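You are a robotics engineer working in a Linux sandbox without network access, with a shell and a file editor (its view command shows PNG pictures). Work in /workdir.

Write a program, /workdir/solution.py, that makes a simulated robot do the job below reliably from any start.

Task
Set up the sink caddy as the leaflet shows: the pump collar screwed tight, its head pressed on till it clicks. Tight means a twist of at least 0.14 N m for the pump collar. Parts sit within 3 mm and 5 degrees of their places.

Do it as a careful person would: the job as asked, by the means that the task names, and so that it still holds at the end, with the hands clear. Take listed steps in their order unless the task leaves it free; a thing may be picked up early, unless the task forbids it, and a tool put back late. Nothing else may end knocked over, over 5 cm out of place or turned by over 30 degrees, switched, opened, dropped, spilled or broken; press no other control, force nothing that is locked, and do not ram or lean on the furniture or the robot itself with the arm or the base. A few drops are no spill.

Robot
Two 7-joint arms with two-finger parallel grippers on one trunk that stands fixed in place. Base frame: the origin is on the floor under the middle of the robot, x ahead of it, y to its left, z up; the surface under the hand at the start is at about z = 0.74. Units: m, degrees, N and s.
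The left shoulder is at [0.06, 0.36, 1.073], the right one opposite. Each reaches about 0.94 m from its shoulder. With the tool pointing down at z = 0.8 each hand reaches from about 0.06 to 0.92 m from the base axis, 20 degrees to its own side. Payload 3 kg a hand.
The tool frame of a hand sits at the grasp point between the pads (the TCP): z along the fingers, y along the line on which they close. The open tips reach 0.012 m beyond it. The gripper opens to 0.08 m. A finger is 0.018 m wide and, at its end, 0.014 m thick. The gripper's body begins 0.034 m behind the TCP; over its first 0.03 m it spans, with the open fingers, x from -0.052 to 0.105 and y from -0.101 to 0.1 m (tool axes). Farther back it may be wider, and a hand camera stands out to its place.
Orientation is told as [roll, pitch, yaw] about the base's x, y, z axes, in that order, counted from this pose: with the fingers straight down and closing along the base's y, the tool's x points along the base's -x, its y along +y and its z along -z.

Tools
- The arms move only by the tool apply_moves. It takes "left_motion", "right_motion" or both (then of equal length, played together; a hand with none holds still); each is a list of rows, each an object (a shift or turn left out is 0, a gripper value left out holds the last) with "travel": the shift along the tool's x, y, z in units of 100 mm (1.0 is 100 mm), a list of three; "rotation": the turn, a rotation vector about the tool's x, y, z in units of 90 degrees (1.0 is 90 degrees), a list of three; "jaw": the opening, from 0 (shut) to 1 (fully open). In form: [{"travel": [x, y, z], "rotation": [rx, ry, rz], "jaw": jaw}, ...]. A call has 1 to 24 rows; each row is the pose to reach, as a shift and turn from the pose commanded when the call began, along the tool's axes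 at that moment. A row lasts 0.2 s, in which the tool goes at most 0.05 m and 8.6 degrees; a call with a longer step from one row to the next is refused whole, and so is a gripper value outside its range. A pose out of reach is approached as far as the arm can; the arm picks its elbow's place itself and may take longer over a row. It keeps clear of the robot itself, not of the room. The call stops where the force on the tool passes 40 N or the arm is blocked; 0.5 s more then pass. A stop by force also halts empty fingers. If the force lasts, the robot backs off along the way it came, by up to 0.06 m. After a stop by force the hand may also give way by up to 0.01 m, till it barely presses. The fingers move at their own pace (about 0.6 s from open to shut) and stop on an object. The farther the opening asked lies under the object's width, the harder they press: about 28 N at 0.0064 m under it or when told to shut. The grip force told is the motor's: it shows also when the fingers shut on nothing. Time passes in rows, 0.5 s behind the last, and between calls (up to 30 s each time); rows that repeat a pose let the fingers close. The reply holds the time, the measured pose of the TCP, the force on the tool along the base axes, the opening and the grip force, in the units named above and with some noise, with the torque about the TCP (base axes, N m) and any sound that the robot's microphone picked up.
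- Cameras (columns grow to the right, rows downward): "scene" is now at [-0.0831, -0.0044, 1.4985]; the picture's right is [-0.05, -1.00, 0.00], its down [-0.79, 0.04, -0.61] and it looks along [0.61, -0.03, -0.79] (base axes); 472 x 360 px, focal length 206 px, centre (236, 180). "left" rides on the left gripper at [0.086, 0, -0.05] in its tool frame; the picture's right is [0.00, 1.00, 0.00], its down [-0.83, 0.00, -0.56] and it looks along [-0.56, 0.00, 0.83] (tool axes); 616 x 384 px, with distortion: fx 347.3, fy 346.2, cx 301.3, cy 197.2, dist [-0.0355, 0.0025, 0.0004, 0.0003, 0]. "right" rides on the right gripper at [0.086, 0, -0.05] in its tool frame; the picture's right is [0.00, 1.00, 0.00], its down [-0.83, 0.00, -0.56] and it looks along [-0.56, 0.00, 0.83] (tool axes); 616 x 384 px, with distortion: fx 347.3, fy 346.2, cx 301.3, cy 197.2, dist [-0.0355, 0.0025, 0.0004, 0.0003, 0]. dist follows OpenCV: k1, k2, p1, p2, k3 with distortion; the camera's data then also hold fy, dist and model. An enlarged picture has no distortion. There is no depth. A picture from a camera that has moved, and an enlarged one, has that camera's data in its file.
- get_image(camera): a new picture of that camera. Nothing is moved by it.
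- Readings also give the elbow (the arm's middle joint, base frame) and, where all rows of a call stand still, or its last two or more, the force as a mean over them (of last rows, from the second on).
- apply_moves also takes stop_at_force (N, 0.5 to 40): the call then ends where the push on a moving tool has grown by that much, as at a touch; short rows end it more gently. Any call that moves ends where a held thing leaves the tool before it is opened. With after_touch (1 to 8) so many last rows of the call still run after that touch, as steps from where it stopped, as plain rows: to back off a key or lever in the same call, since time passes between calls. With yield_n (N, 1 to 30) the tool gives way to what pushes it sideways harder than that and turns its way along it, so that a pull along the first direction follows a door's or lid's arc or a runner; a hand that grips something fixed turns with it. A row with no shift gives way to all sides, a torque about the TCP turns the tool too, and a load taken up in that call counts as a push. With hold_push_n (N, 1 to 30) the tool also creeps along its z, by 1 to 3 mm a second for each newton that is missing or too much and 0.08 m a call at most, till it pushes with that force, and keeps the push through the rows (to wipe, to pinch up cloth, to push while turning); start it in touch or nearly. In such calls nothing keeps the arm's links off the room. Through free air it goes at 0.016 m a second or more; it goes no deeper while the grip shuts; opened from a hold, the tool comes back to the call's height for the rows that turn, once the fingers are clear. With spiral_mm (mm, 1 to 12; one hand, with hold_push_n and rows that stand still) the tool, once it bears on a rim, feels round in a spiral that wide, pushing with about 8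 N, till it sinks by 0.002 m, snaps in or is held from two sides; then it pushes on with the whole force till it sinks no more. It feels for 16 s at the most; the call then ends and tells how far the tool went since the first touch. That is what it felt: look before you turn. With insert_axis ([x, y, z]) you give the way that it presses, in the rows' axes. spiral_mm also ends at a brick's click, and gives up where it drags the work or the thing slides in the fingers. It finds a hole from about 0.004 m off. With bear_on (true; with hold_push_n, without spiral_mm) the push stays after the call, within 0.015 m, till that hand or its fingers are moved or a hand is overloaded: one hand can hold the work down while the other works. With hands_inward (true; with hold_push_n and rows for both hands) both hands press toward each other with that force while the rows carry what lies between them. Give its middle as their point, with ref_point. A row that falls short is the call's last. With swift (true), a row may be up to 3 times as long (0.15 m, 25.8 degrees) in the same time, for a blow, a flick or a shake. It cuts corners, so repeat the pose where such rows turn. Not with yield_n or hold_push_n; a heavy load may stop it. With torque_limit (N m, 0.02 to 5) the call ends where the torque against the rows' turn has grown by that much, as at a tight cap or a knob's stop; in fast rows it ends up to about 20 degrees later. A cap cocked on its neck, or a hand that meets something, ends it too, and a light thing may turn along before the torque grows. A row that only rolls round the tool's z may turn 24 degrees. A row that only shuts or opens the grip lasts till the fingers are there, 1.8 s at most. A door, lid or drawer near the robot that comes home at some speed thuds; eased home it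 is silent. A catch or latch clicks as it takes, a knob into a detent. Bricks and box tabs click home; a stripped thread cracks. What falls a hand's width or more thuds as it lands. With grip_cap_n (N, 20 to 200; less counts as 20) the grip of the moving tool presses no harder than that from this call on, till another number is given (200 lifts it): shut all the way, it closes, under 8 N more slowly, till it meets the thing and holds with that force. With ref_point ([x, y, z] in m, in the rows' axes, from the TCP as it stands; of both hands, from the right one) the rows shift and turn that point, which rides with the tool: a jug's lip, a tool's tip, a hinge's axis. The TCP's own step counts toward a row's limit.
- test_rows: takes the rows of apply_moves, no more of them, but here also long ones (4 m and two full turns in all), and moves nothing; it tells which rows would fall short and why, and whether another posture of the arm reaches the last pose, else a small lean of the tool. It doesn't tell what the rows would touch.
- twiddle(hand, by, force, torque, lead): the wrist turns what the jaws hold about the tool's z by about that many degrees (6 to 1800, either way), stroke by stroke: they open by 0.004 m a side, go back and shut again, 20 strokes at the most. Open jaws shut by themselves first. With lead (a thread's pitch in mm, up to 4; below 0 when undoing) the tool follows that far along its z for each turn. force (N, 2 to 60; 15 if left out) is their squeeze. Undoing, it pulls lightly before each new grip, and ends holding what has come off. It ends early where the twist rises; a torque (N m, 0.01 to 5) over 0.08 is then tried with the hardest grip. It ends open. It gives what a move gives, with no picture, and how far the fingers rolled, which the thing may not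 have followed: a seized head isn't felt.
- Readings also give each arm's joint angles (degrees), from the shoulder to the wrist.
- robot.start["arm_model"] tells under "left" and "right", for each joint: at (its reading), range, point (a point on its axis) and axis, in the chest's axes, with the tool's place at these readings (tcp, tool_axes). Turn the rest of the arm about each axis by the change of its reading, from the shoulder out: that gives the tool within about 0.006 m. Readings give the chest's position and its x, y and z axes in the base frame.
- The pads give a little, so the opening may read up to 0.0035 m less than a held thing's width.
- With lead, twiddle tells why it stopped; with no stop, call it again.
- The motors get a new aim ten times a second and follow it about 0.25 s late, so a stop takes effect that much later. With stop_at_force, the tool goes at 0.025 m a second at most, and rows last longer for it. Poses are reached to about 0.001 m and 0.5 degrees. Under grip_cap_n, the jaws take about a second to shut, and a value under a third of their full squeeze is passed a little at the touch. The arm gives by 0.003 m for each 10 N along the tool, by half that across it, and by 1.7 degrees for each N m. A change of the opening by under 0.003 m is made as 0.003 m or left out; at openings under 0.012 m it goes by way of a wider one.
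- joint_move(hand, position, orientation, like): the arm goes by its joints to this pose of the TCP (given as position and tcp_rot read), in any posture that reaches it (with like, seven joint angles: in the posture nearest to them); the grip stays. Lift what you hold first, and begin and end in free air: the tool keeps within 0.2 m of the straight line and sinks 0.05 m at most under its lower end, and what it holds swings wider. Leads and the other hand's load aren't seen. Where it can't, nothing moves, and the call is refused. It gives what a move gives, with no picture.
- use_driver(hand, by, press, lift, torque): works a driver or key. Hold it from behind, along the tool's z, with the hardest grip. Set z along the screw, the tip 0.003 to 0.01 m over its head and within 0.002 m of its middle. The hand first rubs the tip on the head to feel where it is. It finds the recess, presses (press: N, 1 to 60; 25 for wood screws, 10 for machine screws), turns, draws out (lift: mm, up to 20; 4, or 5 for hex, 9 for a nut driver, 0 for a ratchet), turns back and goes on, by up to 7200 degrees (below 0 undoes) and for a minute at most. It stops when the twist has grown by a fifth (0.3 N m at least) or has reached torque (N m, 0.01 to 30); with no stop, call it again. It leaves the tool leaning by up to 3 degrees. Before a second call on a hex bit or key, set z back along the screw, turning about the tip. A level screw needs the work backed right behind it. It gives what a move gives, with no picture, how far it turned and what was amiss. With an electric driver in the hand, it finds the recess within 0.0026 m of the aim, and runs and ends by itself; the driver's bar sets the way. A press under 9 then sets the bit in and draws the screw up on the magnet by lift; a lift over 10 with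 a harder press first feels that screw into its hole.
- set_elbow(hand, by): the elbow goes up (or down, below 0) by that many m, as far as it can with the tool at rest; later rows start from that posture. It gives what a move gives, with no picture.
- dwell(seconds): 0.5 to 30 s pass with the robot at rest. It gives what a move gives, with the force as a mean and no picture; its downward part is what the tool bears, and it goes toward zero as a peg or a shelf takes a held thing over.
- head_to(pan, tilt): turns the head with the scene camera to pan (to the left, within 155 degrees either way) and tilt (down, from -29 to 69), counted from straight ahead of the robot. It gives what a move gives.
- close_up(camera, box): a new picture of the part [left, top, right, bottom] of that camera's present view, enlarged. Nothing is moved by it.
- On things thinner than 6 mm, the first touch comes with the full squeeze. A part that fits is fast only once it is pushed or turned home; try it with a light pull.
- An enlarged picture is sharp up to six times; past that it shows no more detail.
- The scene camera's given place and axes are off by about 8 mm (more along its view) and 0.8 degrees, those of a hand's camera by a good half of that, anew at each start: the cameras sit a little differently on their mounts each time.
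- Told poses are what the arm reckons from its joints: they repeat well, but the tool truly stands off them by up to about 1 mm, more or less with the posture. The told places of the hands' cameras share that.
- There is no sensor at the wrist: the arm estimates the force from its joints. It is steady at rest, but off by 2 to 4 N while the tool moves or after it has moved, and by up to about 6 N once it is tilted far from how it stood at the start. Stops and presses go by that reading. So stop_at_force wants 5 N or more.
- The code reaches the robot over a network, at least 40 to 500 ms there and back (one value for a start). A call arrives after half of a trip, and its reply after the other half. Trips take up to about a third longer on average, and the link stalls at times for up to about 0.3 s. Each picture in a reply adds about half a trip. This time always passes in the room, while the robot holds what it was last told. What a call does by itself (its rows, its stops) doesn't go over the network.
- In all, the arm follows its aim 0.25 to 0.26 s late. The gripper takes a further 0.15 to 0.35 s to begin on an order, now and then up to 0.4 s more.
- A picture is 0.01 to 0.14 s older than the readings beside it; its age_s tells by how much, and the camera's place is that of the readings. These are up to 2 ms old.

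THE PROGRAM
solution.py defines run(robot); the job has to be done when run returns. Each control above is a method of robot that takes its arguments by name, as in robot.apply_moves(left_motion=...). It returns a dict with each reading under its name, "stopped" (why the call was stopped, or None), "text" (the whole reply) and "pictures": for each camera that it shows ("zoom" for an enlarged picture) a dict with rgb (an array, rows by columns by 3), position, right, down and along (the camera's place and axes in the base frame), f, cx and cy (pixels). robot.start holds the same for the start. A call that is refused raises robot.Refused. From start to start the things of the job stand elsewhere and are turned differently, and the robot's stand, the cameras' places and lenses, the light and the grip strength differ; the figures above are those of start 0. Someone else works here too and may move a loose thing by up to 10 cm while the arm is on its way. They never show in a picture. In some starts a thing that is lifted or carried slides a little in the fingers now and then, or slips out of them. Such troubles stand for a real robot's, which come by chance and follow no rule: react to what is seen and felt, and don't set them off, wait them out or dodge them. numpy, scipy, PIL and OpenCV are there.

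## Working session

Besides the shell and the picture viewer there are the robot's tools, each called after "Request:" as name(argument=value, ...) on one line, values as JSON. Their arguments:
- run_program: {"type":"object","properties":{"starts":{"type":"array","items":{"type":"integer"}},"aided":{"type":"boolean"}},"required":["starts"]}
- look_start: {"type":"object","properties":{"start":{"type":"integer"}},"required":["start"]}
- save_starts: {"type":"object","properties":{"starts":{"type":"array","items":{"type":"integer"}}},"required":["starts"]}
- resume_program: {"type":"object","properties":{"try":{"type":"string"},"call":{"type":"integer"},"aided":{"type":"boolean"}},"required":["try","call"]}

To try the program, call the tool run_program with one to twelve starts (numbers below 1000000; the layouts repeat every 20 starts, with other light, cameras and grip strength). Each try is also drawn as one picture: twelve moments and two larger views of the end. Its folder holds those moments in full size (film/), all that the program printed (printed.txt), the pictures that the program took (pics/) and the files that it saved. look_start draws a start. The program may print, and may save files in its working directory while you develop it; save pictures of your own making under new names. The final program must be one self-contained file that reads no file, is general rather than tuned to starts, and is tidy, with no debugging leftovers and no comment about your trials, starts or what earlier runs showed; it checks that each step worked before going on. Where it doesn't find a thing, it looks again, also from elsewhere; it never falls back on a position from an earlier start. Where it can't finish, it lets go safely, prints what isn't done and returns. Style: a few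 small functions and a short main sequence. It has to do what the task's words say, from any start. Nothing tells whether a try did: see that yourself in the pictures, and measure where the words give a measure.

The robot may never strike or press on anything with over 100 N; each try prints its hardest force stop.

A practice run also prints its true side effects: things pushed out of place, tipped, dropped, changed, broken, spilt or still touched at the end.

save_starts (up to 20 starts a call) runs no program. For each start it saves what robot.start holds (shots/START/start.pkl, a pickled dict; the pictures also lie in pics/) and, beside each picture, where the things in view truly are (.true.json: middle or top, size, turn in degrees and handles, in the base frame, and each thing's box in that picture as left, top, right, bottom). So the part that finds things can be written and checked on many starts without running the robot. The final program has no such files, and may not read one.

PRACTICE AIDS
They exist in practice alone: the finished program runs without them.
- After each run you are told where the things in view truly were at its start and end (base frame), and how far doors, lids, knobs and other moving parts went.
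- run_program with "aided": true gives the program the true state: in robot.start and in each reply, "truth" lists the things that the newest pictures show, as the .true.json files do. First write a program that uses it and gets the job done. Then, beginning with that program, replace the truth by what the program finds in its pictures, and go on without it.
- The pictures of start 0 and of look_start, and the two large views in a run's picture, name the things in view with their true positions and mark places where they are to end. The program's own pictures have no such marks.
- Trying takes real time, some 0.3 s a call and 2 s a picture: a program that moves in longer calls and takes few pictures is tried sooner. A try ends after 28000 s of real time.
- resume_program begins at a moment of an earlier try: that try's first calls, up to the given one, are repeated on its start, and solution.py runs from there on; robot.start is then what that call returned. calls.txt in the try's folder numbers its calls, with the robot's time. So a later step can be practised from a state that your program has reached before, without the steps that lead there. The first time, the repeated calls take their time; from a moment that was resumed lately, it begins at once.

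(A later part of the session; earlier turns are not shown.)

```bash
cd /workdir; cat src/a_geometry.py src/b_models.py
```

```text
"""Set up the sink caddy as its leaflet shows.

Every thing is a small solid model.  The models are found in the pictures by colour and outline, and the same models
serve to plan grasps and paths that touch nothing else.  Lengths are in metres (model sizes in mm), angles in degrees.
"""
import warnings
from collections import Counter, namedtuple
from contextlib import contextmanager, suppress
from functools import lru_cache
from itertools import product

import cv2
import numpy as np
from numpy.linalg import inv, norm
from scipy.sparse.csgraph import dijkstra
from scipy.spatial.transform import Rotation

X, Y, Z = np.eye(3)
TABLE_Z = 0.74
RANDOM = np.random.default_rng(0)


class Trouble(Exception):
    """A step did not work."""


class NoWay(Trouble):
    """An arm cannot get where it is wanted."""


class Refusal(Trouble):
    """The robot would not do what it was asked."""


MISHAPS = (Trouble, ArithmeticError, LookupError, ValueError, cv2.error)     # the others may come of a bad picture


def in_batches(size, function, *stacks):
    """The function of the stacks, worked out for a few of their entries at a time."""
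    return np.concatenate([function(*[stack[k:k + size] for stack in stacks]) for k in range(0, max(len(stacks[0]), 1), size)])


# ------------------------------------------------------------------ poses (4 x 4 matrices, or stacks of them)

def pose(place=(0, 0, 0), turn=(0, 0, 0)):
    """The pose with this place and this rotation vector."""
    place, turn = np.broadcast_arrays(np.array(place, float), np.array(turn, float))
    T = np.tile(np.eye(4), place.shape[:-1] + (1, 1))
    T[..., :3, :3] = Rotation.from_rotvec(np.radians(turn).reshape(-1, 3)).as_matrix().reshape(place.shape + (3,))
    T[..., :3, 3] = place
    return T


def turned(axis, angles):
    return pose(turn=np.multiply.outer(angles, axis))


def frame(place, z, y):
    """The pose at this place whose z axis is z and whose y axis is as near to y as can be."""
    z = unit(z)
    x = unit(np.cross(y, z))
    T = pose(np.asarray(place) + 0 * x)
    T[..., :3, :3] = np.stack(np.broadcast_arrays(x, np.cross(z, x), z), -1)
    return T


def circle(count):
    angles = (np.arange(count) + 0.5) * 2 * np.pi / count
    return np.c_[np.cos(angles), np.sin(angles), 0 * angles]


def unit(v):
    return v / np.maximum(norm(v, axis=-1, keepdims=True), 1e-12)


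def turn_of(T):
    R = T[..., :3, :3]
    return Rotation.from_matrix(R.reshape(-1, 3, 3)).as_rotvec(degrees=True).reshape(R.shape[:-1])


def carry(T, points):
    return points @ np.swapaxes(T[..., :3, :3], -1, -2) + T[..., None, :3, 3]


def every(*stacks):
    """All products of one pose from each stack."""
    out = np.eye(4)[None]
    for stack in stacks:
        out = (out[:, None] @ np.reshape(stack, (1, -1, 4, 4))).reshape(-1, 4, 4)
    return out


def between(A, B, shares):
    """Poses on the straight way from A to B."""
    step = inv(A) @ B
    return A @ pose(np.outer(shares, step[:3, 3]), np.outer(shares, turn_of(step)))


def gap(A, B):
    """Distance and angle between two poses."""
    step = inv(A) @ B
    return norm(step[..., :3, 3], axis=-1), norm(turn_of(step), axis=-1)


def lean(T):
    return np.degrees(np.arccos(np.clip(T[..., 2, 2], -1, 1)))


# ------------------------------------------------------------------ solid models

# Colours as log(red / green), log(green / blue) and log brightness, less the table's, and the tolerances of these.
COLOURS = {"white": (-0.11, -0.22, 0.1, 0.06, 0.08, 0.45), "black": (-0.05, -0.2, -1.3, 0.15, 0.2, 0.45),
           "slate": (-0.14, -0.28, -0.75, 0.06, 0.08, 0.5), "steel": (-0.12, -0.24, -0.1, 0.07, 0.1, 0.6),
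           "amber": (0.42, 0.38, -0.85, 0.15, 0.25, 0.5), "pink": (0.42, -0.11, -0.35, 0.12, 0.1, 0.5),
           "maroon": (0.42, -0.17, -0.95, 0.15, 0.1, 0.45), "walnut": (0.11, -0.05, -0.6, 0.07, 0.1, 0.35),
           "wood": (0.09, 0.15, -0.35, 0.06, 0.11, 0.45), "bristle": (-0.03, 0.05, -0.3, 0.05, 0.08, 0.5),
           "paper": (-0.11, -0.24, 0.05, 0.06, 0.08, 0.4), "chrome": (-0.03, -0.08, -0.3, 0.17, 0.28, 0.9),
           "table": (0, 0, 0, 0.05, 0.07, 0.45), None: (9, 9, 9, 1, 1, 1)}
VIEWS = np.array([(np.sqrt(1 - z * z) * np.cos(2.4 * k), np.sqrt(1 - z * z) * np.sin(2.4 * k), z)
                  for k, z in enumerate(np.linspace(-1, 1, 150))], np.float32)


def box(low, high, colour=None, bevel=0.0, at=np.eye(4)):
    low, high = np.array([low, high]) / 1000
    return dict(T=at @ pose((low + high) / 2), half=(high - low) / 2, slope=0.0, round=False,
                bevel=bevel / 1000, colour=colour)


def rod(a, b, radius, colour=None, bevel=0.0, end_radius=None):
    """A cylinder or cone from a to b; a bare number stands for that height on the z axis."""
    a, b = [np.array(p if np.ndim(p) else (0, 0, p)) / 1000 for p in (a, b)]
    ra, rb, length = radius / 1000, (end_radius or radius) / 1000, norm(b - a)
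    return dict(T=frame((a + b) / 2, b - a, (0.3, 0.8, 0.5)), half=np.array([ra + rb, ra + rb, length]) / 2,
                slope=(rb - ra) / length, round=True, bevel=bevel / 1000, colour=colour)


def lathe(profile, colour):
    """Cones along the z axis through these (height, radius) points."""
    return [rod(z0, z1, r0, colour, end_radius=r1) for (z0, r0), (z1, r1) in zip(profile, profile[1:])]


class Shape:
    """Boxes and rods joined, less the cuts, which are open upward.  Pieces without a colour have no outline."""

    def __init__(self, solids, cuts=(), gleams=False):
        self.gleams = gleams        # whether its chrome shows streaks of light along its z axis
        self.pieces, self.solids = list(solids) + list(cuts), len(solids)
        T, half, self.slope, self.round, self.bevel = [
            np.array([p[key] for p in self.pieces], np.float32) for key in ("T", "half", "slope", "round", "bevel")]
        self.into, self.core = inv(T)[:, :3].transpose(1, 0, 2), (half - self.bevel[:, None]).T
        corners = carry(T, half[:, None] * (np.indices((2, 2, 2)).reshape(3, -1).T * 2 - 1))[:self.solids]
        self.low, self.high = corners.min((0, 1)), corners.max((0, 1))
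        self.middle, self.radius = (self.low + self.high) / 2, norm(self.high - self.low) / 2
        self.memo = {}

    def piece_distances(self, points):
        local = self.into[..., :3] @ points.reshape(-1, 3).T.astype(np.float32) + self.into[..., 3:]
        q = np.abs(local) - self.core[..., None]
        k = self.round > 0
        radii = self.core[0, k, None] + self.slope[k, None] * np.clip(local[2, k], -self.core[2, k, None], self.core[2, k, None])
        q[0, k] = np.hypot(local[0, k], local[1, k]) - radii
        q[1, k] = -1
        q[2, self.solids:] = -local[2, self.solids:] - self.core[2, self.solids:, None]
        return np.sqrt((np.maximum(q, 0) ** 2).sum(0)) + np.minimum(q.max(0), 0) - self.bevel[:, None]

    def distance(self, points):
        """Signed distance of points from the surface."""
        def of(some):
            d = self.piece_distances(some)
            return np.maximum(d[:self.solids].min(0), -d[self.solids:].min(0, initial=1))
        return in_batches(20000, of, points.reshape(-1, 3)).reshape(points.shape[:-1])

    def normals(self, points):
        return unit(np.stack([self.distance(points + e) - self.distance(points - e) for e in np.eye(3) * 2e-4], -1))

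    def surface(self, step):
        """Points all over the surface, about a step apart."""
        if step not in self.memo:
            axes = [np.linspace(a - 0.6 * step, b + 0.6 * step, int((b - a) / step) + 3) for a, b in zip(self.low, self.high)]
            points = np.stack(np.meshgrid(*axes), -1).reshape(-1, 3)
            points = points[np.abs(self.distance(points) - 0.45 * step) < 0.6 * step]
            for _ in range(4):
                points = points - self.normals(points) * self.distance(points)[:, None]
            self.memo[step] = points[np.abs(self.distance(points)) < 5e-4].astype(np.float32)
        return self.memo[step]

    def skeleton(self):
        """Points, tangents and radii of the lines round which the outline can run."""
        if "skeleton" not in self.memo:
            step, lines = max(0.0015, self.radius / 50), []
            for piece in filter(lambda piece: piece["colour"], self.pieces):
                T, bevel = piece["T"], piece["bevel"]
                for points, tangents, radii in piece_lines(piece["half"] - bevel, piece["slope"], piece["round"], step):
                    lines.append(np.c_[carry(T, points), (tangents + 0 * points) @ T[:3, :3].T, radii + bevel + 0 * points[:, 0]])
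            lines = np.vstack(lines)
            ring = carry(frame(lines[:, :3], lines[:, 3:6], (0.3, 0.8, 0.5)), circle(24) * 5e-4)
            inside = (self.distance(ring) < 0).mean(1)
            self.memo["skeleton"] = lines[(lines[:, 6] > 0) | (np.abs(inside - 0.5) > 0.07) & (np.abs(inside - 0.5) < 0.45)]
        lines = self.memo["skeleton"]
        return lines[:, :3], lines[:, 3:6], lines[:, 6:]

    def in_line(self, points, eye):
        """Whether the shape comes near any line from a point to the eye."""
        rays = unit(eye - points)
        return (norm(np.cross(self.middle - points, rays), axis=1) < self.radius).any()

    def blocks(self, points, eye, depth=2e-4):
        """Whether the shape stands between each point and the eye."""
        rays = unit(eye - points)
        middle = ((self.middle - points) * rays).sum(1)
        first = np.maximum(middle - self.radius, 0.001)
        last = np.minimum(middle + self.radius, norm(eye - points, axis=1))
        near = (last > first) & (norm(points + middle[:, None] * rays - self.middle, axis=1) < self.radius)
        along = first[near, None] + (last - first)[near, None] * np.linspace(0, 1, 28) ** 2
        hit = np.zeros(len(points), bool)
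        hit[near] = self.distance(points[near, None] + along[..., None] * rays[near, None]).min(1, initial=1) < -depth
        return hit

    def outline(self, eye):
        """Points and tangents of the edges and the silhouette that are seen from the eye."""
        points, tangents, radii = self.skeleton()
        out, thick = unit(np.cross(tangents, eye - points)) * radii, radii[:, 0] > 0
        points, tangents = np.r_[points + out, (points - out)[thick]], np.r_[tangents, tangents[thick]]
        keep = (np.abs(self.distance(points)) < 2e-4) & (norm(np.cross(tangents, unit(eye - points)), axis=1) > 0.3)
        points, tangents = points[keep], tangents[keep]
        keep = ~self.blocks(points, eye)
        return points[keep], tangents[keep]

    def hulls(self):
        """Sets of points that enclose the solid pieces; of a slab that others may lie on, only the sides."""
        corners, rims = np.indices((2, 2, 2)).reshape(3, -1).T * 2 - 1, np.r_[circle(12) + Z, circle(12) - Z]
        for piece in self.pieces[:self.solids]:
            if piece["colour"] == "walnut":
                for side in (X, -X, Y, -Y):
                    face = corners[corners @ side > 0] * piece["half"]
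                    yield carry(piece["T"], np.r_[face + 0.003 * side, face - 0.004 * side])
            else:
                yield carry(piece["T"], (rims if piece["round"] else corners) * (piece["half"] + 0.001 + piece["half"].max() / 50))

    def skin(self):
        """Points of the surface in no order, each with its colour, that colour's tolerance and its normal."""
        if "skin" not in self.memo:
            points = RANDOM.permutation(self.surface(max(0.0015, self.radius / 25)))
            colours = [COLOURS[self.pieces[k]["colour"]] for k in np.abs(self.piece_distances(points)).argmin(0)]
            self.memo["skin"] = np.c_[points, colours, self.normals(points)]
        return self.memo["skin"]

    def templates(self, views):
        """A table with, at least for these VIEWS, samples of the outline (point, tangent) and of the skin."""
        table, skin = self.memo.setdefault("templates", np.zeros((len(VIEWS), 96, 15), np.float32)), self.skin()
        for view in np.unique(views[table[views, 0, -1] == 0]):
            eye = self.middle + 0.45 * VIEWS[view]
            facing = skin[skin[:, 9:] @ VIEWS[view] > RANDOM.uniform(0.2, 1, len(skin))][:250]
            facing = facing[~self.blocks(facing[:, :3], eye)]
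            gleams = facing[np.isclose(facing[:, 3:9], COLOURS["chrome"]).all(1) & (np.abs(facing[:, 11]) < 0.1), :3][:50 * self.gleams]
            lines = np.r_[np.hstack(self.outline(eye)), np.c_[gleams, 0 * gleams + Z]]
            table[view] = np.c_[np.resize(RANDOM.permutation(lines), (96, 6)), np.resize(facing[:, :9], (96, 9))] + 1e-9
        return table


def piece_lines(core, slope, is_round, step):
    """The edges of a box, or the rims and the axis of a rod, as (points, tangents, radii)."""
    def span(half):
        count = int(2 * half / step)
        return (np.arange(count) + 0.5) / max(count, 1) * 2 * half - half

    if is_round:
        yield np.outer(span(core[2]), Z), Z, core[0] + slope * span(core[2])
        for z in (-core[2], core[2]):
            radius = core[0] + slope * z
            spokes = circle(int(2 * np.pi * radius / step) + 6)
            yield spokes * radius + z * Z, np.cross(Z, spokes), 0.0
    else:
        for axis in range(3):
            for signs in ((0, 1, 1), (0, 1, -1), (0, -1, 1), (0, -1, -1)):
                yield np.outer(span(core[axis]), np.eye(3)[axis]) + core * np.roll(signs, axis), np.eye(3)[axis], 0.0



# ------------------------------------------------------------------ the things (origins at the bottom middle)

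PALM = Shape([box((-20, -102, -70), (20, 102, -34), bevel=3), box((-26, -103, -125), (26, 103, -60), bevel=5),
              box((-53, -17, -80), (-20, 17, -43)), box((71, -14, -81), (109, 14, -46), bevel=8),
              rod((25, 0, -93), (85, 0, -68), 8), rod(-150, -100, 45), box((-40, -89, -150), (40, 89, -107), bevel=10)])
FINGER = Shape([box((-9, 0, -8), (9, 14.5, 12)), box((-10, 5, -22), (10, 21, -8)), box((-11, 10, -36), (11, 26, -20))])

TIPS = Shape([box((8, 49.5 * side - 2.25 + 2.25 * side, -6), (9, 49.5 * side + 2.25 + 2.25 * side, 9.5), "white") for side in (-1, 1)]
             + [box((7, 44 * side - 5.5, -6), (8, 44 * side + 5.5, 9.5), "black") for side in (-1, 1)])


@lru_cache
def sponge(thick=1.0, wide=1.0):
    """The scourer, squeezed to these shares of its thickness and width."""
    return Shape([box((a * thick, -34 * wide, 0), (b * thick, 34 * wide, 90), colour, 2.3 * min(thick, wide))
                  for a, b, colour in ((-15, 7.5, "pink"), (7.5, 15, "maroon"))])


SHEET = pose((0, -0.0965, 0), (-30, 0, 0))
RAIL_PATH = [(x * side, 0, z) for side in (-1, 1) for x, z in ((90, 0), (90, 116), (87.3, 126), (80, 133.3), (70, 136))[::-side]]
SHAPES = {
    "mast": Shape([rod((-120, 0, 700), (-120, 0, 1450), 45), rod((-110, 0, 1400), (-110, 0, 1600), 100)]),
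    "hand": Shape(PALM.pieces + [box((-10, -19, -22), (10, 19, 12)), box((-11, -30, -36), (11, 30, -8))]),
    "unseen low": Shape([box((250, -800, 740), (1200, 700, 890))]),
    "unseen high": Shape([box((700, -400, 740), (1200, 300, 1010))]),
    "leaflet": Shape([box((-210, 0, 0), (210, 2, 306), "paper", at=SHEET), box((-208, -20, 0), (208, 95, 110)),
                      box((-208, 2, 20), (208, 30, 300), at=SHEET), box((-208, 30, 0), (208, 95, 250))]),
    "board": Shape([box((-200, -90, 0), (200, 90, 12), "walnut", 1), rod((60, 30, 12), (60, 30, 98), 11.5, "wood")]
                   + [box((x - 12, 58, 12), (x + 12, 82, 31), "wood") for x in (-170, 10)],
                   [rod((60, 30, 80), (60, 30, 98), 8, "black")] + [rod((x, 70, 12), (x, 70, 31), 4.6, "black") for x in (-170, 10)]),
    "caddy": Shape([box((-125, -65, 0), (125, 65, 34), "slate")],
                   [box((-106, -37, 14), (-54, 15, 34), "slate"), box((-20.3, -56.3, 14), (20.3, 34.3, 34), "slate"),
                    rod((80, -11, 14), (80, -11, 34), 28, "slate")] + [rod((x, 50, 14), (x, 50, 34), 4.55, "slate") for x in (-90, 90)]),
    "bottle": Shape([box((-25, -25, 0), (25, 25, 85), "amber", 4), rod(84, 99, 12, "amber")], [rod(85, 99, 8.7, "black")]),
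    "collar": Shape(lathe([(-70.8, 3.1), (-18, 3.1), (-10.3, 7), (1, 7)], "white")
                    + [rod(0, 17.5, 16.5, "black"), rod(17, 29.5, 6.8, "black"), rod(29, 40.2, 4, "black")]),
    "head": Shape([rod(0, 20.5, 12.4, "chrome"), rod(20.5, 22, 12.4, "steel", end_radius=11), box((-3.8, -42.3, 13), (3.8, -10, 20.3), "steel", 1.3)], gleams=True),
    "grid": Shape([box((-19, -44, 0), (19, 44, 5), "white")] + [box((-19, y - 1.5, 0), (19, y + 1.5, 42), "white") for y in (-42.5, 42.5)],
                  [box((-12, y - 2, 1), (12, y + 2, 5), "black") for y in range(-30, 31, 12)]),
    "scourer": sponge(),
    "cup": Shape([rod(0, 38, 27, "white")], [rod(5, 38, 23.8, "white")]),
    "brush": Shape(lathe([(0, 21.5), (28, 19.5)], "bristle")
                   + lathe([(28, 20), (31, 21.2), (38, 21.3), (43, 11), (56, 15), (68, 14.8), (76, 8.7)], "wood")),
    "rail": Shape([rod(a, b, 4, "chrome") for a, b in zip(RAIL_PATH, RAIL_PATH[1:])]),
}

STANDING, ON_SIDE, UPENDED = [(0, 0, 0)], [(90, 0, 0), (-90, 0, 0), (0, 90, 0), (0, -90, 0)], [(180, 0, 0)]
FURNITURE, UNSEEN = ("caddy", "board", "leaflet"), ("unseen low", "unseen high")

# The colour by which each thing is sought, and the ways it may rest (as rotation vectors; the likelier, the more often).
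SOUGHT = {"caddy": ("slate", STANDING), "board": ("walnut", STANDING), "leaflet": ("paper", STANDING),
          "rail": ("chrome", ON_SIDE[:1]), "scourer": ("pink", 3 * STANDING + ON_SIDE), "bottle": ("amber", STANDING + ON_SIDE[:1]),
          "cup": ("white", 3 * STANDING + ON_SIDE[:1] + UPENDED), "grid": ("white", 8 * STANDING + ON_SIDE + UPENDED),
          "brush": ("wood", STANDING + ON_SIDE[:1]), "collar": ("black", ON_SIDE[:1]),
          "head": ("steel", 4 * STANDING + [(9, 90, 9), (9, -90, -9)] + UPENDED)}
RAIL_STAND = pose((-0.08, 0.07, 0.012))      # where the board holds the rail


def middle_of(name, T):
    return carry(T, SHAPES[name].middle[None])[..., 0, :]
```

```bash
cd /workdir; cat src/c_vision.py src/d_arms.py
```

```text
# ------------------------------------------------------------------ pictures

LOGARITHMS = np.log(np.arange(256, dtype=np.float32) + 15)
OPPONENTS = np.array([(1, -1, 0), (0, 1, -1), (1 / 3, 1 / 3, 1 / 3)], np.float32)


class Slack:
    """A small unknown shift and turn of a pose, with the size to be expected of it."""

    def __init__(self, spread, base=np.eye(4)):
        self.spread, self.offset, self.base, self.T = np.array(spread, float), np.zeros(6), base, base

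    def add(self, step):
        self.offset = self.offset + step
        self.T = pose(self.offset[:3], self.offset[3:]) @ self.base


FIXED = (1e-6,) * 6
LOOSE = (0.02, 0.02, 0.02, 20, 20, 20)
LEVEL = (0.02, 0.02, 0.0005, 0.1, 0.1, 20)
MOUNT = (0.01, 0.01, 0.01, 1, 1, 1)
DRIFT = (0.001, 0.001, 0.001, 0.08, 0.08, 0.08)


class Mount(Slack):
    """How a camera sits on its hand, and what the table looks like in it."""
    table_colour = np.zeros(3, np.float32)


class Picture:
    """A picture from a hand's camera, with the solids (shape, pose) of the robot that may hide something in it.

    The hand stands off its told pose by a drift that differs with the arm's posture.
    """

    def __init__(self, data, tool, mount, drift, screens=()):
        self.data, self.tool, self.mount, self.drift, self.screens = data, tool, mount, drift, list(screens)
        self.focal = np.float32([data["f"], data.get("fy", data["f"])])
        self.centre = np.float32([data["cx"], data["cy"]]) - 0.5
        self.bend = np.float32(data.get("dist", (0, 0)))
        self.size = np.array(data["rgb"].shape[1::-1])
        self.cover(())

    @property
    def camera(self):
        return self.tool @ self.drift.T @ self.mount.T

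    def from_hand(self):
        """The same picture with the tool's frame for a world."""
        return Picture(self.data, np.eye(4), self.mount, Slack(FIXED))

    def pixels(self, points):
        seen = carry(inv(self.camera).astype(np.float32), points.reshape(-1, 3).astype(np.float32))
        return self.project(*seen.T).reshape(points.shape[:-1] + (2,))

    def project(self, x, y, z):
        x, y = x / np.maximum(z, 1e-3), y / np.maximum(z, 1e-3)
        square = np.minimum(x * x + y * y, 4)
        bend = 1 + square * (self.bend[0] + self.bend[1] * square)
        return np.stack([x * bend * self.focal[0] + self.centre[0], y * bend * self.focal[1] + self.centre[1]], -1)

    def shows(self, points, border=3):
        pixels = self.pixels(points)
        return ((pixels > border) & (pixels < self.size - 1 - border)).all(-1)

    def pixel_size(self, point):
        return max(carry(inv(self.camera), point)[0, 2], 0.03) / self.focal[0]

    def blurred(self, sigma):
        return cv2.GaussianBlur(cv2.LUT(self.data["rgb"], LOGARITHMS), (0, 0), max(sigma, 0.7))

    def colours(self, sigma):
        """The picture's colours as in COLOURS."""
        return cv2.transform(self.blurred(sigma), OPPONENTS) - self.mount.table_colour

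    def edges(self, sigma):
        """The doubled directions of the edges, spread by sigma."""
        dx, dy = [cv2.Sobel(self.colours(0.7) * np.float32([2.5, 2, 1]), -1, k, 1 - k, scale=1 / 8) for k in (1, 0)]
        xx, yy, xy = [(a * b).sum(2) for a, b in ((dx, dx), (dy, dy), (dx, dy))]
        edges = np.dstack([yy - xx, -2 * xy]) * (self.mask / (xx + yy + 0.05 ** 2))[..., None]
        return cv2.GaussianBlur(edges, (0, 0), sigma) * self.mask[..., None] * np.float32(min(np.hypot(1, sigma / 2), 2.3))

    def cover(self, solids):
        """Leave these solids and the robot out of the features from now on."""
        self.mask, self.layers = np.pad(np.ones(self.size[::-1] - 4, np.uint8), 2), {}
        for shape, T in self.screens + list(solids):
            for hull in shape.hulls():
                points = carry(T, hull)
                pixels = self.pixels(points[carry(inv(self.camera), points)[:, 2] > 0.01])
                if len(pixels) > 3:
                    cv2.fillConvexPoly(self.mask, cv2.convexHull(pixels.round().astype(np.int32)), 0)

    def features(self, kind, step, pixels):
        """The "edges" or "colours" at these pixels, blurred by step pixels, with the mask as a last channel."""
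        if (kind, step) not in self.layers:
            layer = np.dstack([self.edges(step) if kind == "edges" else self.colours(step / 2), self.mask])
            self.layers[kind, step] = np.ascontiguousarray(layer[::step, ::step])
        return sample(self.layers[kind, step], pixels / np.float32(step))

    def hidden(self, points, others=()):
        return ~self.shows(points) | hidden(points, self.camera[:3, 3], self.screens + list(others))


def hidden(points, eye, solids):
    out = np.zeros(len(points), bool)
    for shape, T in solids:
        if shape.in_line(carry(inv(T), points), carry(inv(T), eye)[0]):
            out |= shape.blocks(carry(inv(T), points), carry(inv(T), eye)[0], -0.0008)
    return out


def sample(layer, pixels):
    values = in_batches(30000, lambda rows: cv2.remap(layer, rows, None, cv2.INTER_LINEAR, borderMode=cv2.BORDER_REPLICATE),
                        pixels.reshape(-1, pixels.shape[-2], 2))
    return values.reshape(pixels.shape[:-1] + (-1,))


# ------------------------------------------------------------------ fitting a model's outline to the edges in pictures

def match_edges(picture, shape, T, reach, others):
    """For the outline's points: their places, the directions across, the offsets to the best edge and its strength."""
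    eye = picture.camera[:3, 3]
    points, tangents = shape.outline(carry(inv(T), eye)[0])
    points, tangents = carry(T, points), tangents @ T[:3, :3].T
    seen = ~picture.hidden(points, others)
    if seen.sum() < 8:
        return np.zeros((0, 3)), np.zeros((0, 3)), np.zeros(0), np.zeros(0)
    points, tangents = points[seen], tangents[seen]
    pixel = picture.pixel_size(points.mean(0))
    step, across = max(reach / 8, 0.6 * pixel, 0.00012), unit(np.cross(tangents, points - eye))
    offsets = np.arange(-int(reach / step) - 3, int(reach / step) + 4) * step
    strips = points[:, None, None] + offsets[:, None] * across[:, None, None] \
        + np.array([-2.5, 0, 2.5])[:, None, None] * step * tangents[:, None, None]
    strips = sample(picture.blurred(0.7 * step / pixel), picture.pixels(strips))
    slopes = strips[:, :, 2:] - strips[:, :, :-2]
    slopes = np.concatenate([slopes, 2 * (slopes - slopes.mean(-1, keepdims=True))], -1)
    sharp = np.maximum(norm(slopes.mean(1), axis=-1) - 0.7 * norm(slopes.std(1), axis=-1), 0)
    left, middle, right, offsets = sharp[:, :-2], sharp[:, 1:-1], sharp[:, 2:], offsets[2:-2]
    strength = middle ** 2 / (middle ** 2 + 0.09 ** 2) * ((middle >= left) & (middle >= right))
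    best = np.arange(len(points)), (strength * np.exp(-0.7 * (offsets / offsets[-1]) ** 2)).argmax(1)
    fraction = 0.5 * (right - left)[best] / np.maximum((2 * middle - left - right)[best], 1e-6)
    return points, across, offsets[best[1]] + np.clip(fraction, -0.5, 0.5) * step, strength[best]


class Guess:
    """A model at a pose, the pictures that show it, and how far it may shift and turn about its middle or the given axes."""

    def __init__(self, shape, T, pictures, give=FIXED, axes=None):
        self.shape, self.T, self.pictures, self.slack, self.axes, self.score = shape, T, pictures, Slack(give), axes, 0.0

    @property
    def pivot(self):
        return pose(carry(self.T, self.shape.middle)[0]) if self.axes is None else self.axes

    def equations(self, slacks, reach, others):
        """For each point of the outline: how the slacks move it, how far off its edge lies and how strong that is."""
        out = [np.zeros((0, 6 * len(slacks) + 2))]
        for picture in self.pictures:
            points, across, offsets, strengths = match_edges(picture, self.shape, self.T, reach, others)
            own, of_camera = levers(self.pivot, points, across), levers(picture.tool, points, -across)
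            out.append(np.column_stack([own if slack is self.slack else of_camera * (slack in (picture.mount, picture.drift))
                                        for slack in slacks] + [offsets, strengths]))
        return np.vstack(out)


def adjust(guesses, others=(), reach=0.005, free=None):
    """Move the guesses till their outlines lie on the edges; each one's score tells how much of its outline does.

    The slacks in free (if not given, the drifts of the pictures) are fitted too.
    """
    free = [picture.drift for guess in guesses for picture in guess.pictures] if free is None else free
    slacks, finest = [guess.slack for guess in guesses] + list(dict.fromkeys(free)), 0.0007
    spread = np.concatenate([slack.spread for slack in slacks])
    for reach in np.r_[reach, np.geomspace(reach, finest, 2 + int(2 * np.log2(reach / finest)))]:
        parts = [guess.equations(slacks, reach, list(others) + [(g.shape, g.T) for g in guesses if g is not guess]) for guess in guesses]
        rows, (offsets, strengths) = np.vstack(parts)[:, :-2], np.vstack(parts)[:, -2:].T
        step, pull = np.zeros(len(spread)), np.concatenate([slack.offset for slack in slacks]) / spread ** 2
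        for scale in reach * np.array([0.7, 0.5, 0.35, 0.3]):
            weighted = rows.T * strengths / (1 + ((offsets - rows @ step) / scale) ** 2) ** 2 / (25 * scale ** 2)
            step = np.linalg.solve(weighted @ rows + np.diag(spread ** -2), weighted @ offsets - pull)
        for slack, shift in zip(slacks, step.reshape(-1, 6)):
            slack.add(shift)
        for guess, shift, part in zip(guesses, step.reshape(-1, 6), parts):
            guess.T = guess.pivot @ pose(shift[:3], shift[3:]) @ inv(guess.pivot) @ guess.T
            guess.score = (part[:, -1] * np.exp(-((part[:, -2] - part[:, :-2] @ step) / 0.0008) ** 2)).sum() / (len(part) + 10)
    return guesses


def fit(shape, T, pictures, others=(), reach=0.005, give=LOOSE, free=None):
    """The pose and the score of a single guess, once it is adjusted."""
    guess, = adjust([Guess(shape, T, pictures, give)], others, reach, free)
    return guess.T, guess.score


def levers(axes, points, directions):
    """How far points move along the directions for each shift along and turn about the axes."""
    directions = directions @ axes[:3, :3]
    return np.c_[directions, np.radians(np.cross(carry(inv(axes), points), directions))]


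# ------------------------------------------------------------------ searching for a model in pictures

def agreement(colours, wanted):
    """From 0 to 1, how well colours agree with the wanted ones, which come with their tolerances."""
    wanted = np.float32(wanted)
    misfit = sum(((colours[..., k] - wanted[..., k]) / wanted[..., k + 3]) ** 2 for k in range(3))
    return 1 / (1 + (misfit / 4) ** 2)


def likeness(shape, poses, pictures, blur, count=96):
    """How well the model's outline and colours agree with the pictures, for each of the poses."""
    total, seen = np.zeros(len(poses)), np.zeros(len(poses))
    middles = (poses @ np.r_[shape.middle, 1])[:, :3]
    for picture in pictures:
        pixel = picture.pixel_size(np.median(middles, 0))
        shown = np.flatnonzero(picture.shows(middles, -shape.radius / pixel / 2))
        if not len(shown):
            continue
        T = (inv(picture.camera) @ poses[shown]).astype(np.float32)[:, :3]
        views = (np.einsum("nij,ni->nj", T[..., :3], T @ np.float32([*shape.middle, 1])) @ VIEWS.T).argmin(1)
        sampled = shape.templates(views)[views, :count].transpose(0, 2, 1)
        (x, y, z), (tx, ty, tz), skin = [(T[..., :3] @ sampled[:, k:k + 3] + T[..., 3:] * (k != 3)).transpose(1, 0, 2) for k in (0, 3, 6)]
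        step = 2 ** round(np.log2(max(blur / pixel, 1)))
        edges = picture.features("edges", step, picture.project(x, y, z))
        colours = picture.features("colours", step, picture.project(*skin[..., ::2]))
        u, v = tx * z - x * tz, ty * z - y * tz
        along = (edges[..., 0] * (u * u - v * v) + edges[..., 1] * 2 * u * v) / (u * u + v * v + 1e-9)
        tint = agreement(colours, sampled[:, 9:, ::2].transpose(0, 2, 1)) - 0.5
        total[shown] += along.mean(1) + 0.6 * (colours[..., 3] * tint).mean(1)
        seen[shown] += edges[..., 2].mean(1)
    return total / (seen + 0.5)


def search(shape, seeds, pictures, settle, doubt, blur, tilt):
    """The best few distinct poses that grow from the seeds; settle sets poses down on what lies under them."""
    first = in_batches(5000, lambda some: likeness(shape, some, pictures, blur, 16), seeds)
    poses = seeds[np.argsort(-first)[:len(seeds) // 8]]
    poses = poses[np.argsort(doubt(poses) - likeness(shape, poses, pictures, blur, 48))[:600]]
    poses = poses[distinct(shape, poses, 60)]
    for size in blur * np.geomspace(1, 0.25, 7):
        shifts = RANDOM.normal(size=(len(poses), 24, 6)) * RANDOM.uniform(0.2, 1.5, (len(poses), 24, 1)) * size
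        shifts[:, 0] = 0
        middles = carry(poses, shape.middle[None])
        turns = np.degrees(shifts[..., 3:] / shape.radius) * (1.5 * tilt, 1.5 * tilt, 1.5)
        tries = settle((pose(middles + shifts[..., :3], turns) @ pose(-middles) @ poses[:, None]).reshape(-1, 4, 4))
        scores = (likeness(shape, tries, pictures, size, 64) - doubt(tries)).reshape(len(poses), -1)
        order = np.argsort(-scores.max(1))[:max(6, int(0.65 * len(poses)))]
        poses = tries.reshape(len(poses), -1, 4, 4)[order, scores.argmax(1)[order]]
    return poses[distinct(shape, poses, 3)]


def search_near(shape, T, pictures, doubt, pivot, bounds, count):
    """The best two distinct poses that T takes if it is shifted along and turned about the pivot's axes within the bounds."""
    def poses_of(shifts):
        return pivot @ pose(shifts[:, :3], shifts[:, 3:]) @ inv(pivot) @ T

    def merits(shifts, blur, samples):
        return in_batches(4000, lambda some: likeness(shape, some, pictures, blur, samples) - doubt(some), poses_of(shifts))

    blur, shifts = min(shape.radius / 14, 0.004), RANDOM.uniform(*bounds, (count, 6))
    shifts = shifts[np.argsort(-merits(shifts, blur, 48))[:40]]
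    for size in blur * np.geomspace(1, 0.2, 6):
        steps = RANDOM.normal(size=(len(shifts), 30, 6)) * size * np.repeat([1, np.degrees(1) / shape.radius], 3)
        tries = np.clip(shifts[:, None] + steps * (np.arange(30) > 0)[:, None], *bounds)
        scores = merits(tries.reshape(-1, 6), size, 96).reshape(len(shifts), -1)
        order = np.argsort(-scores.max(1))[:max(8, int(0.7 * len(shifts)))]
        shifts = tries[order, scores.argmax(1)[order]]
    return poses_of(shifts)[distinct(shape, poses_of(shifts), 2)]


def distinct(shape, poses, count):
    """Numbers of the first poses that differ from all before them."""
    marks, left, out = carry(poses, shape.middle + np.r_[np.eye(3), -np.eye(3)] * (shape.high - shape.low) / 2), np.arange(len(poses)), []
    while len(left) and len(out) < count:
        out.append(left[0])
        left = left[norm(marks[left] - marks[left[0]], axis=-1).max(1) > 0.3 * shape.radius]
< truncated lines 278-342 >
...w[key] = joints
        try:
            yield
        finally:
            self.link.now[key] = real

    def links(self, joints):
        steps = pose(self.pivots, (np.atleast_2d(joints) - self.zero)[..., None] * self.axes) @ pose(-self.pivots)
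        for k in range(1, 7):
            steps[:, k] = steps[:, k - 1] @ steps[:, k]
        return steps

    def tool_at(self, joints):
        return self.links(joints)[:, 6] @ self.tool

    def balls_at(self, joints):
        link, middles, radii = self.balls
        return carry(self.links(joints)[:, link], middles[:, None])[:, :, 0], radii

    def solve(self, goals, joints, rounds=30):
        """Postures near the given ones that bring the tool to the goals, and whether they do."""
        joints = np.array(np.broadcast_to(joints, goals.shape[:-2] + (7,)), float).reshape(-1, 7)
        for _ in range(rounds):
            links = self.links(joints)
            tool = links[:, 6] @ self.tool
            axes = (links[..., :3, :3] @ self.axes[..., None])[..., 0]
            levers = tool[:, None, :3, 3] - carry(links, self.pivots[:, None])[:, :, 0]
            J = np.concatenate([np.cross(axes, levers), 0.3 * axes], 2)
            error = np.c_[goals[..., :3, 3] - tool[:, :3, 3], 0.3 * np.radians(turn_of(goals @ inv(tool)))]
            if np.abs(error).max() < 1e-4:
                break
            step = np.degrees(J @ np.linalg.solve(J.swapaxes(1, 2) @ J + 2e-4 * np.eye(6), error[..., None]))[..., 0]
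            joints = np.clip(joints + step / np.maximum(1, np.abs(step).max(1, keepdims=True) / 25), self.low, self.high)
        return joints, norm(error, axis=1) < 1e-3

    def move(self, goal, speed=0.15, **options):
        """Go straight to the goal; tells why the arm was stopped, or None."""
        for _ in range(12):
            distance, angle = gap(self.aim, goal)
            count = int(max(distance / speed / 0.2, angle / 7)) + 1
            steps = between(np.eye(4), inv(self.aim) @ goal, np.arange(1, count + 1) / count)[:24]
            self.aim = self.aim @ steps[-1]
            stopped = self.rows([dict(travel=list(10 * T[:3, 3]), rotation=list(turn_of(T) / 90)) for T in steps], **options)
            if SLIP not in stopped if stopped else count <= 24:
                break
        return stopped

    def rows(self, rows, **options):
        return self.call("apply_moves", **{self.side + "_motion": rows}, **options)

    def call(self, name, **arguments):
        """Make a call that moves this arm; tells why it was stopped, or None."""
        stopped = self.link.call(name, **arguments)["stopped"]
        if stopped or sum(gap(self.aim, self.pose) / np.array((0.002, 2))) > 1:
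            self.aim = self.pose
        for arm in self.link.arms:
            arm.check_load(stopped)
        return stopped

    def check_load(self, stopped):
        """Make sure that the hand still holds its part; the grip's readings take a moment to settle."""
        if self.load and (self.is_empty or SLIP in str(stopped)):
            self.link.call("dwell", seconds=1)
            if self.is_empty:
                raise Trouble(f"the {self.load.name} slipped out of the fingers")

    def unload(self):
        """Count the hand as empty from now on; tells what it held."""
        load, self.link.traces[self.load.name] = self.load, middle_of(self.load.name, self.held)
        self.load = None
        return load

    def grip(self, width):
        self.rows([dict(jaw=float(np.clip(width / 0.08, 0, 1)))])

    def swing(self, joints, goal=None):
        """Go by the joints to this posture, in stretches short enough for the robot; tells whether it got there."""
        start = self.joints
        tools = self.tool_at(np.linspace(start, joints, 9))
        chord = np.linspace(tools[0, :3, 3], tools[-1, :3, 3], 9)
        if norm(tools[:, :3, 3] - chord, axis=1).max() > 0.08 or tools[:, 2, 3].min() < chord[:, 2].min() - 0.03:
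            return self.swing((start + joints) / 2) and self.swing(joints, goal)
        goal = tools[-1] if goal is None else goal
        with warnings.catch_warnings():
            warnings.simplefilter("ignore")     # at a pitch of 90 degrees any of the equal sets of angles will do
            angles = Rotation.from_matrix((goal @ DOWN)[:3, :3]).as_euler("xyz", degrees=True)
        before, self.aim = self.aim, goal
        try:
            stopped = self.call("joint_move", hand=self.side, position=list(goal[:3, 3]), orientation=list(angles), like=list(joints))
        except Refusal:
            self.aim = before
            return False
        self.trail.append(start)
        if stopped and SLIP not in stopped:
            raise Trouble(f"the {self.side} arm was {stopped}")
        return not stopped


class Link:
    """The robot with its arms, its newest readings and what it has heard of late."""

    def __init__(self, robot):
        self.robot, self.now, self.heard = robot, dict(robot.start), ""
        self.traces = {}        # where each part was last known to be
        self.arms = [Arm(self, side) for side in ("left", "right")]

    def call(self, name, **arguments):
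        try:
            reply = getattr(self.robot, name)(**arguments)
        except self.robot.Refused as why:
            raise Refusal(f"{name} was refused: {why}")
        self.now.update(reply)
        self.heard += f" {reply.get('heard', '')}"
        return reply


# ------------------------------------------------------------------ the room and paths through it

class World:
    """What stands where."""
    FAR = 0.06

    def __init__(self, robot):
        self.link = Link(robot)
        self.arms = self.link.arms
        self.poses, self.placed, self.fastened = {"mast": np.eye(4)}, [], set()
        self.unsure = set(SOUGHT)               # the things that have to be looked for
        self.wall, self.front = 0.54, 0.25      # y of the side wall, x of the table's near edge

    def solids(self, *but):
        return [(SHAPES[name], T) for name, T in self.poses.items() if name in SOUGHT and name not in but]

    def other(self, arm):
        return self.arms[arm is self.arms[0]]

    @contextmanager
    def minding(self, poses):
        """Count these things as standing in the room for a while."""
        self.poses.update(poses)
        try:
            yield
        finally:
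            for name in poses:
                self.poses.pop(name, None)

    def note(self, name, T):
        """Note a thing's pose, and take along what has been put in or on it."""
        for part in self.placed:
            if PARTS[part].host == name:
                self.note(part, T @ inv(self.poses[name]) @ self.poses[part])
        self.poses[name] = T

    def astray(self, name):
        """Note that a part has to be put in again, and tell the trouble."""
        self.placed.remove(name)
        self.fastened.discard(name)
        self.unsure.add(name)
        return Trouble(f"the {name} does not sit right")

    def distance(self, points, skip=(), far=FAR, floor=True):
        """How far points are from the table, the side wall and the things that stand about; at most far."""
        flat = points.reshape(-1, 3)
        x, y, z = np.ascontiguousarray(flat.T, np.float32)
        out = np.minimum(np.minimum(z - np.float32(TABLE_Z * floor), np.float32(self.wall) - y), np.float32(far))
        for name, T in self.poses.items():
            if name not in skip:
                shape = SHAPES[name]
                middle, half = carry(T, shape.middle)[0], np.abs(T[:3, :3]) @ (shape.high - shape.low) / 2 + far
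                low, high = np.float32([middle - half, middle + half])
                near = np.flatnonzero((z < high[2]) & (x > low[0]) & (x < high[0]) & (y > low[1]) & (y < high[1]))
                if len(near):
                    out[near] = np.minimum(out[near], shape.distance(carry(inv(T), flat[near])))
        return out.reshape(points.shape[:-1])

    def room_for_arm(self, arm, joints):
        """Clearance of the arm's links from the room, and of the links and the hand from the other arm."""
        middles, radii = arm.balls_at(joints)
        room, other = (self.distance(middles, far=0.12) - radii).min(1), self.other(arm)
        mine, my_radii = with_hand(arm, joints)
        theirs, their_radii = other.balls_at(other.joints) if "hand" in self.poses else with_hand(other, other.joints)
        apart = norm(mine[:, :, None] - theirs[0], axis=-1) - my_radii[:, None] - their_radii
        return np.minimum(room, apart.min((1, 2)))

    def room_for(self, arm, joints):
        """Clearance of the whole arm with what it holds, even if that slides down a little."""
        tools = arm.tool_at(joints)
        points = carry(tools, hand_points(arm.width, 0.016))
        if arm.load:
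            load = carry(tools @ arm.load.T, SHAPES[arm.load.name].surface(0.008))
            points = np.concatenate([points, load, load - 0.02 * Z], 1)
        room, other = np.minimum(self.room_for_arm(arm, joints), self.distance(points).min(1)), self.other(arm)
        if other.load:
            room = np.minimum(room, SHAPES[other.load.name].distance(carry(inv(other.held), points)).min(1))
        return room

    def free_way(self, arm, a, b, margin=0.02):
        """Whether the arm can swing from a to b; close to its ends the way may be as tight as they are."""
        count = int(np.abs(b - a).max() / 2.5) + 3
        room = self.room_for(arm, np.linspace(a, b, count))
        from_a = np.linspace(0, np.abs(b - a).max(), count) * 0.0004
        return (room >= np.minimum(margin, np.minimum(room[0] + from_a, room[-1] + from_a[::-1]) - 0.002)).all()

    def waypoints(self, arm, goal):
        """The arm's posture, the goal, and free postures on, over and around the straight way between them."""
        ends = np.array([arm.joints, goal])
        line = np.linspace(*ends, 7)
        tools = arm.tool_at(line)
        tools[:, :3, 3] = np.linspace(tools[0, :3, 3], tools[-1, :3, 3], 7)
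        shifts = [(x, 0, z) for x in (0, -0.07, -0.14, 0.07) for z in (0, 0.03, 0.06, 0.1, 0.15, 0.22)]
        over = arm.solve(every(pose(shifts), tools), np.tile(line, (len(shifts), 1)))[0]
        around = np.tile(line, (9, 1)) + RANDOM.normal(size=(63, 7)) * np.linspace(5, 35, 63)[:, None]
        nodes = np.clip(np.vstack([over, around, *arm.trail[-8:]]), arm.low, arm.high)
        return np.r_[ends, nodes[self.room_for(arm, nodes) > 0.025]]

    def detour(self, arm, goal):
        """Postures by which the arm can swing to the goal posture, low over the table if it carries something; or None."""
        nodes = self.waypoints(arm, goal)
        tools = arm.tool_at(nodes)
        places = middle_of(arm.load.name, tools @ arm.load.T) if arm.load else tools[:, :3, 3]
        lengths = norm(places[:, None] - places, axis=-1) + norm(nodes[:, None] - nodes, axis=-1) / 600
        risk = 1 + ((places[:, 2] - TABLE_Z) / 0.11) ** 4 + (np.maximum(self.front + 0.12 - places[:, 0], 0) / 0.04) ** 3
        lengths = (0.01 + lengths ** 2) * (np.maximum(risk[:, None], risk) if arm.load else 1)
        lengths[0, 1], tested = 0, set()
        while len(tested) < 400:
            before, path = dijkstra(lengths, indices=0, return_predecessors=True)[1], [1]
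            while path[0] > 0:
                path.insert(0, before[path[0]])
            if path[0] < 0:
                break
            step = next((step for step in zip(path, path[1:]) if step not in tested), None)
            if step is None:
                return list(nodes[path[1:]])
            tested.add(step)
            lengths[step] *= self.free_way(arm, *nodes[list(step)])
        return None

    def route(self, arm, goal, hasty):
        """A way to the goal posture, if hasty with as few stops as can be; or None."""
        if hasty and self.free_way(arm, arm.joints, goal):
            return [goal]
        stops, k = self.detour(arm, goal), 0
        while hasty and stops and k < len(stops) - 1:
            if self.free_way(arm, stops[k - 1] if k else arm.joints, stops[k + 1]):
                del stops[k]
            else:
                k += 1
        return stops

    def postures(self, arm, goals):
        """For each goal the best posture that reaches it clear of the room, and its cost (inf if there is none)."""
        goals = goals.reshape(-1, 4, 4)
        inward = 1 if arm.side == "left" else 0
        seeds = np.array([arm.joints] + [(a, 10, b, 110, c, 60, d) for a, b, c in ((0, 0, 0), (30, -20, 50), (-20, 30, -50))
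                                         for d in (-130, 30)])
        goals = np.repeat(goals, len(seeds), 0)
        joints, reached = arm.solve(goals, np.tile(seeds, (len(goals) // len(seeds), 1)))
        room = np.full(len(goals), -1.0)
        if reached.any():
            room[reached] = in_batches(1000, lambda some: self.room_for_arm(arm, some), joints[reached])
        slack = np.minimum(joints - arm.low, arm.high - joints)
        cost = (np.maximum(0, 20 - slack) ** 2).sum(1) / 400 + np.maximum(0, 45 - joints[:, 3]) / 20 \
            + np.maximum(0, 0.045 - room) * 40 + np.abs(joints[:, [0, 2, 4]]).sum(1) / 300 + norm(joints - arm.joints, axis=1) / 600
        cost = np.where(room > 0.012, cost, np.inf).reshape(-1, len(seeds))
        return joints.reshape(-1, len(seeds), 7)[np.arange(len(cost)), cost.argmin(1)], cost.min(1)

    def go(self, arm, goals, costs=0.0, margin=0.03):
        """Swing to the cheapest of the goals to which there is a way, and tell which that is."""
        goals = goals.reshape(-1, 4, 4)
        joints, cost = self.postures(arm, goals)
        cost = np.where(self.room_for(arm, joints) > margin, cost + costs, np.inf)
        for k in np.argsort(cost)[:min(12, np.isfinite(cost).sum())]:
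            if self.follow(arm, joints[k], goals[k]):
                return k
        raise NoWay(f"no way for the {arm.side} arm")

    def follow(self, arm, joints, goal):
        """Swing to the posture, which puts the tool at the goal; tells whether a way was found."""
        if np.abs(joints - arm.joints).max() < 15 and sum(gap(arm.pose, goal) / np.array((0.003, 1))) < 1:
            return True
        for attempt in range(4):
            route = self.route(arm, joints, hasty=not attempt)
            if route is None:
                break
            if all(arm.swing(q) for q in route[:-1]) and arm.swing(joints, goal):
                return True
        return False


def with_hand(arm, joints):
    """The arm's balls and a few more that cover its palm, its camera and its fingers."""
    middles, radii = arm.balls_at(joints)
    hand = [(0, y, z, 0.042) for y in np.linspace(-0.08, 0.08, 5) for z in (-0.06, -0.105)] + [(0.085, 0, -0.065, 0.033), (-0.035, 0, -0.06, 0.03)]
    hand = np.array(hand + [(0, side * (arm.width / 2 + 0.012), -0.012, 0.03) for side in (-1, 1)])
    return np.concatenate([middles, carry(arm.tool_at(joints), hand[:, :3])], 1), np.r_[radii, hand[:, 3]]
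```

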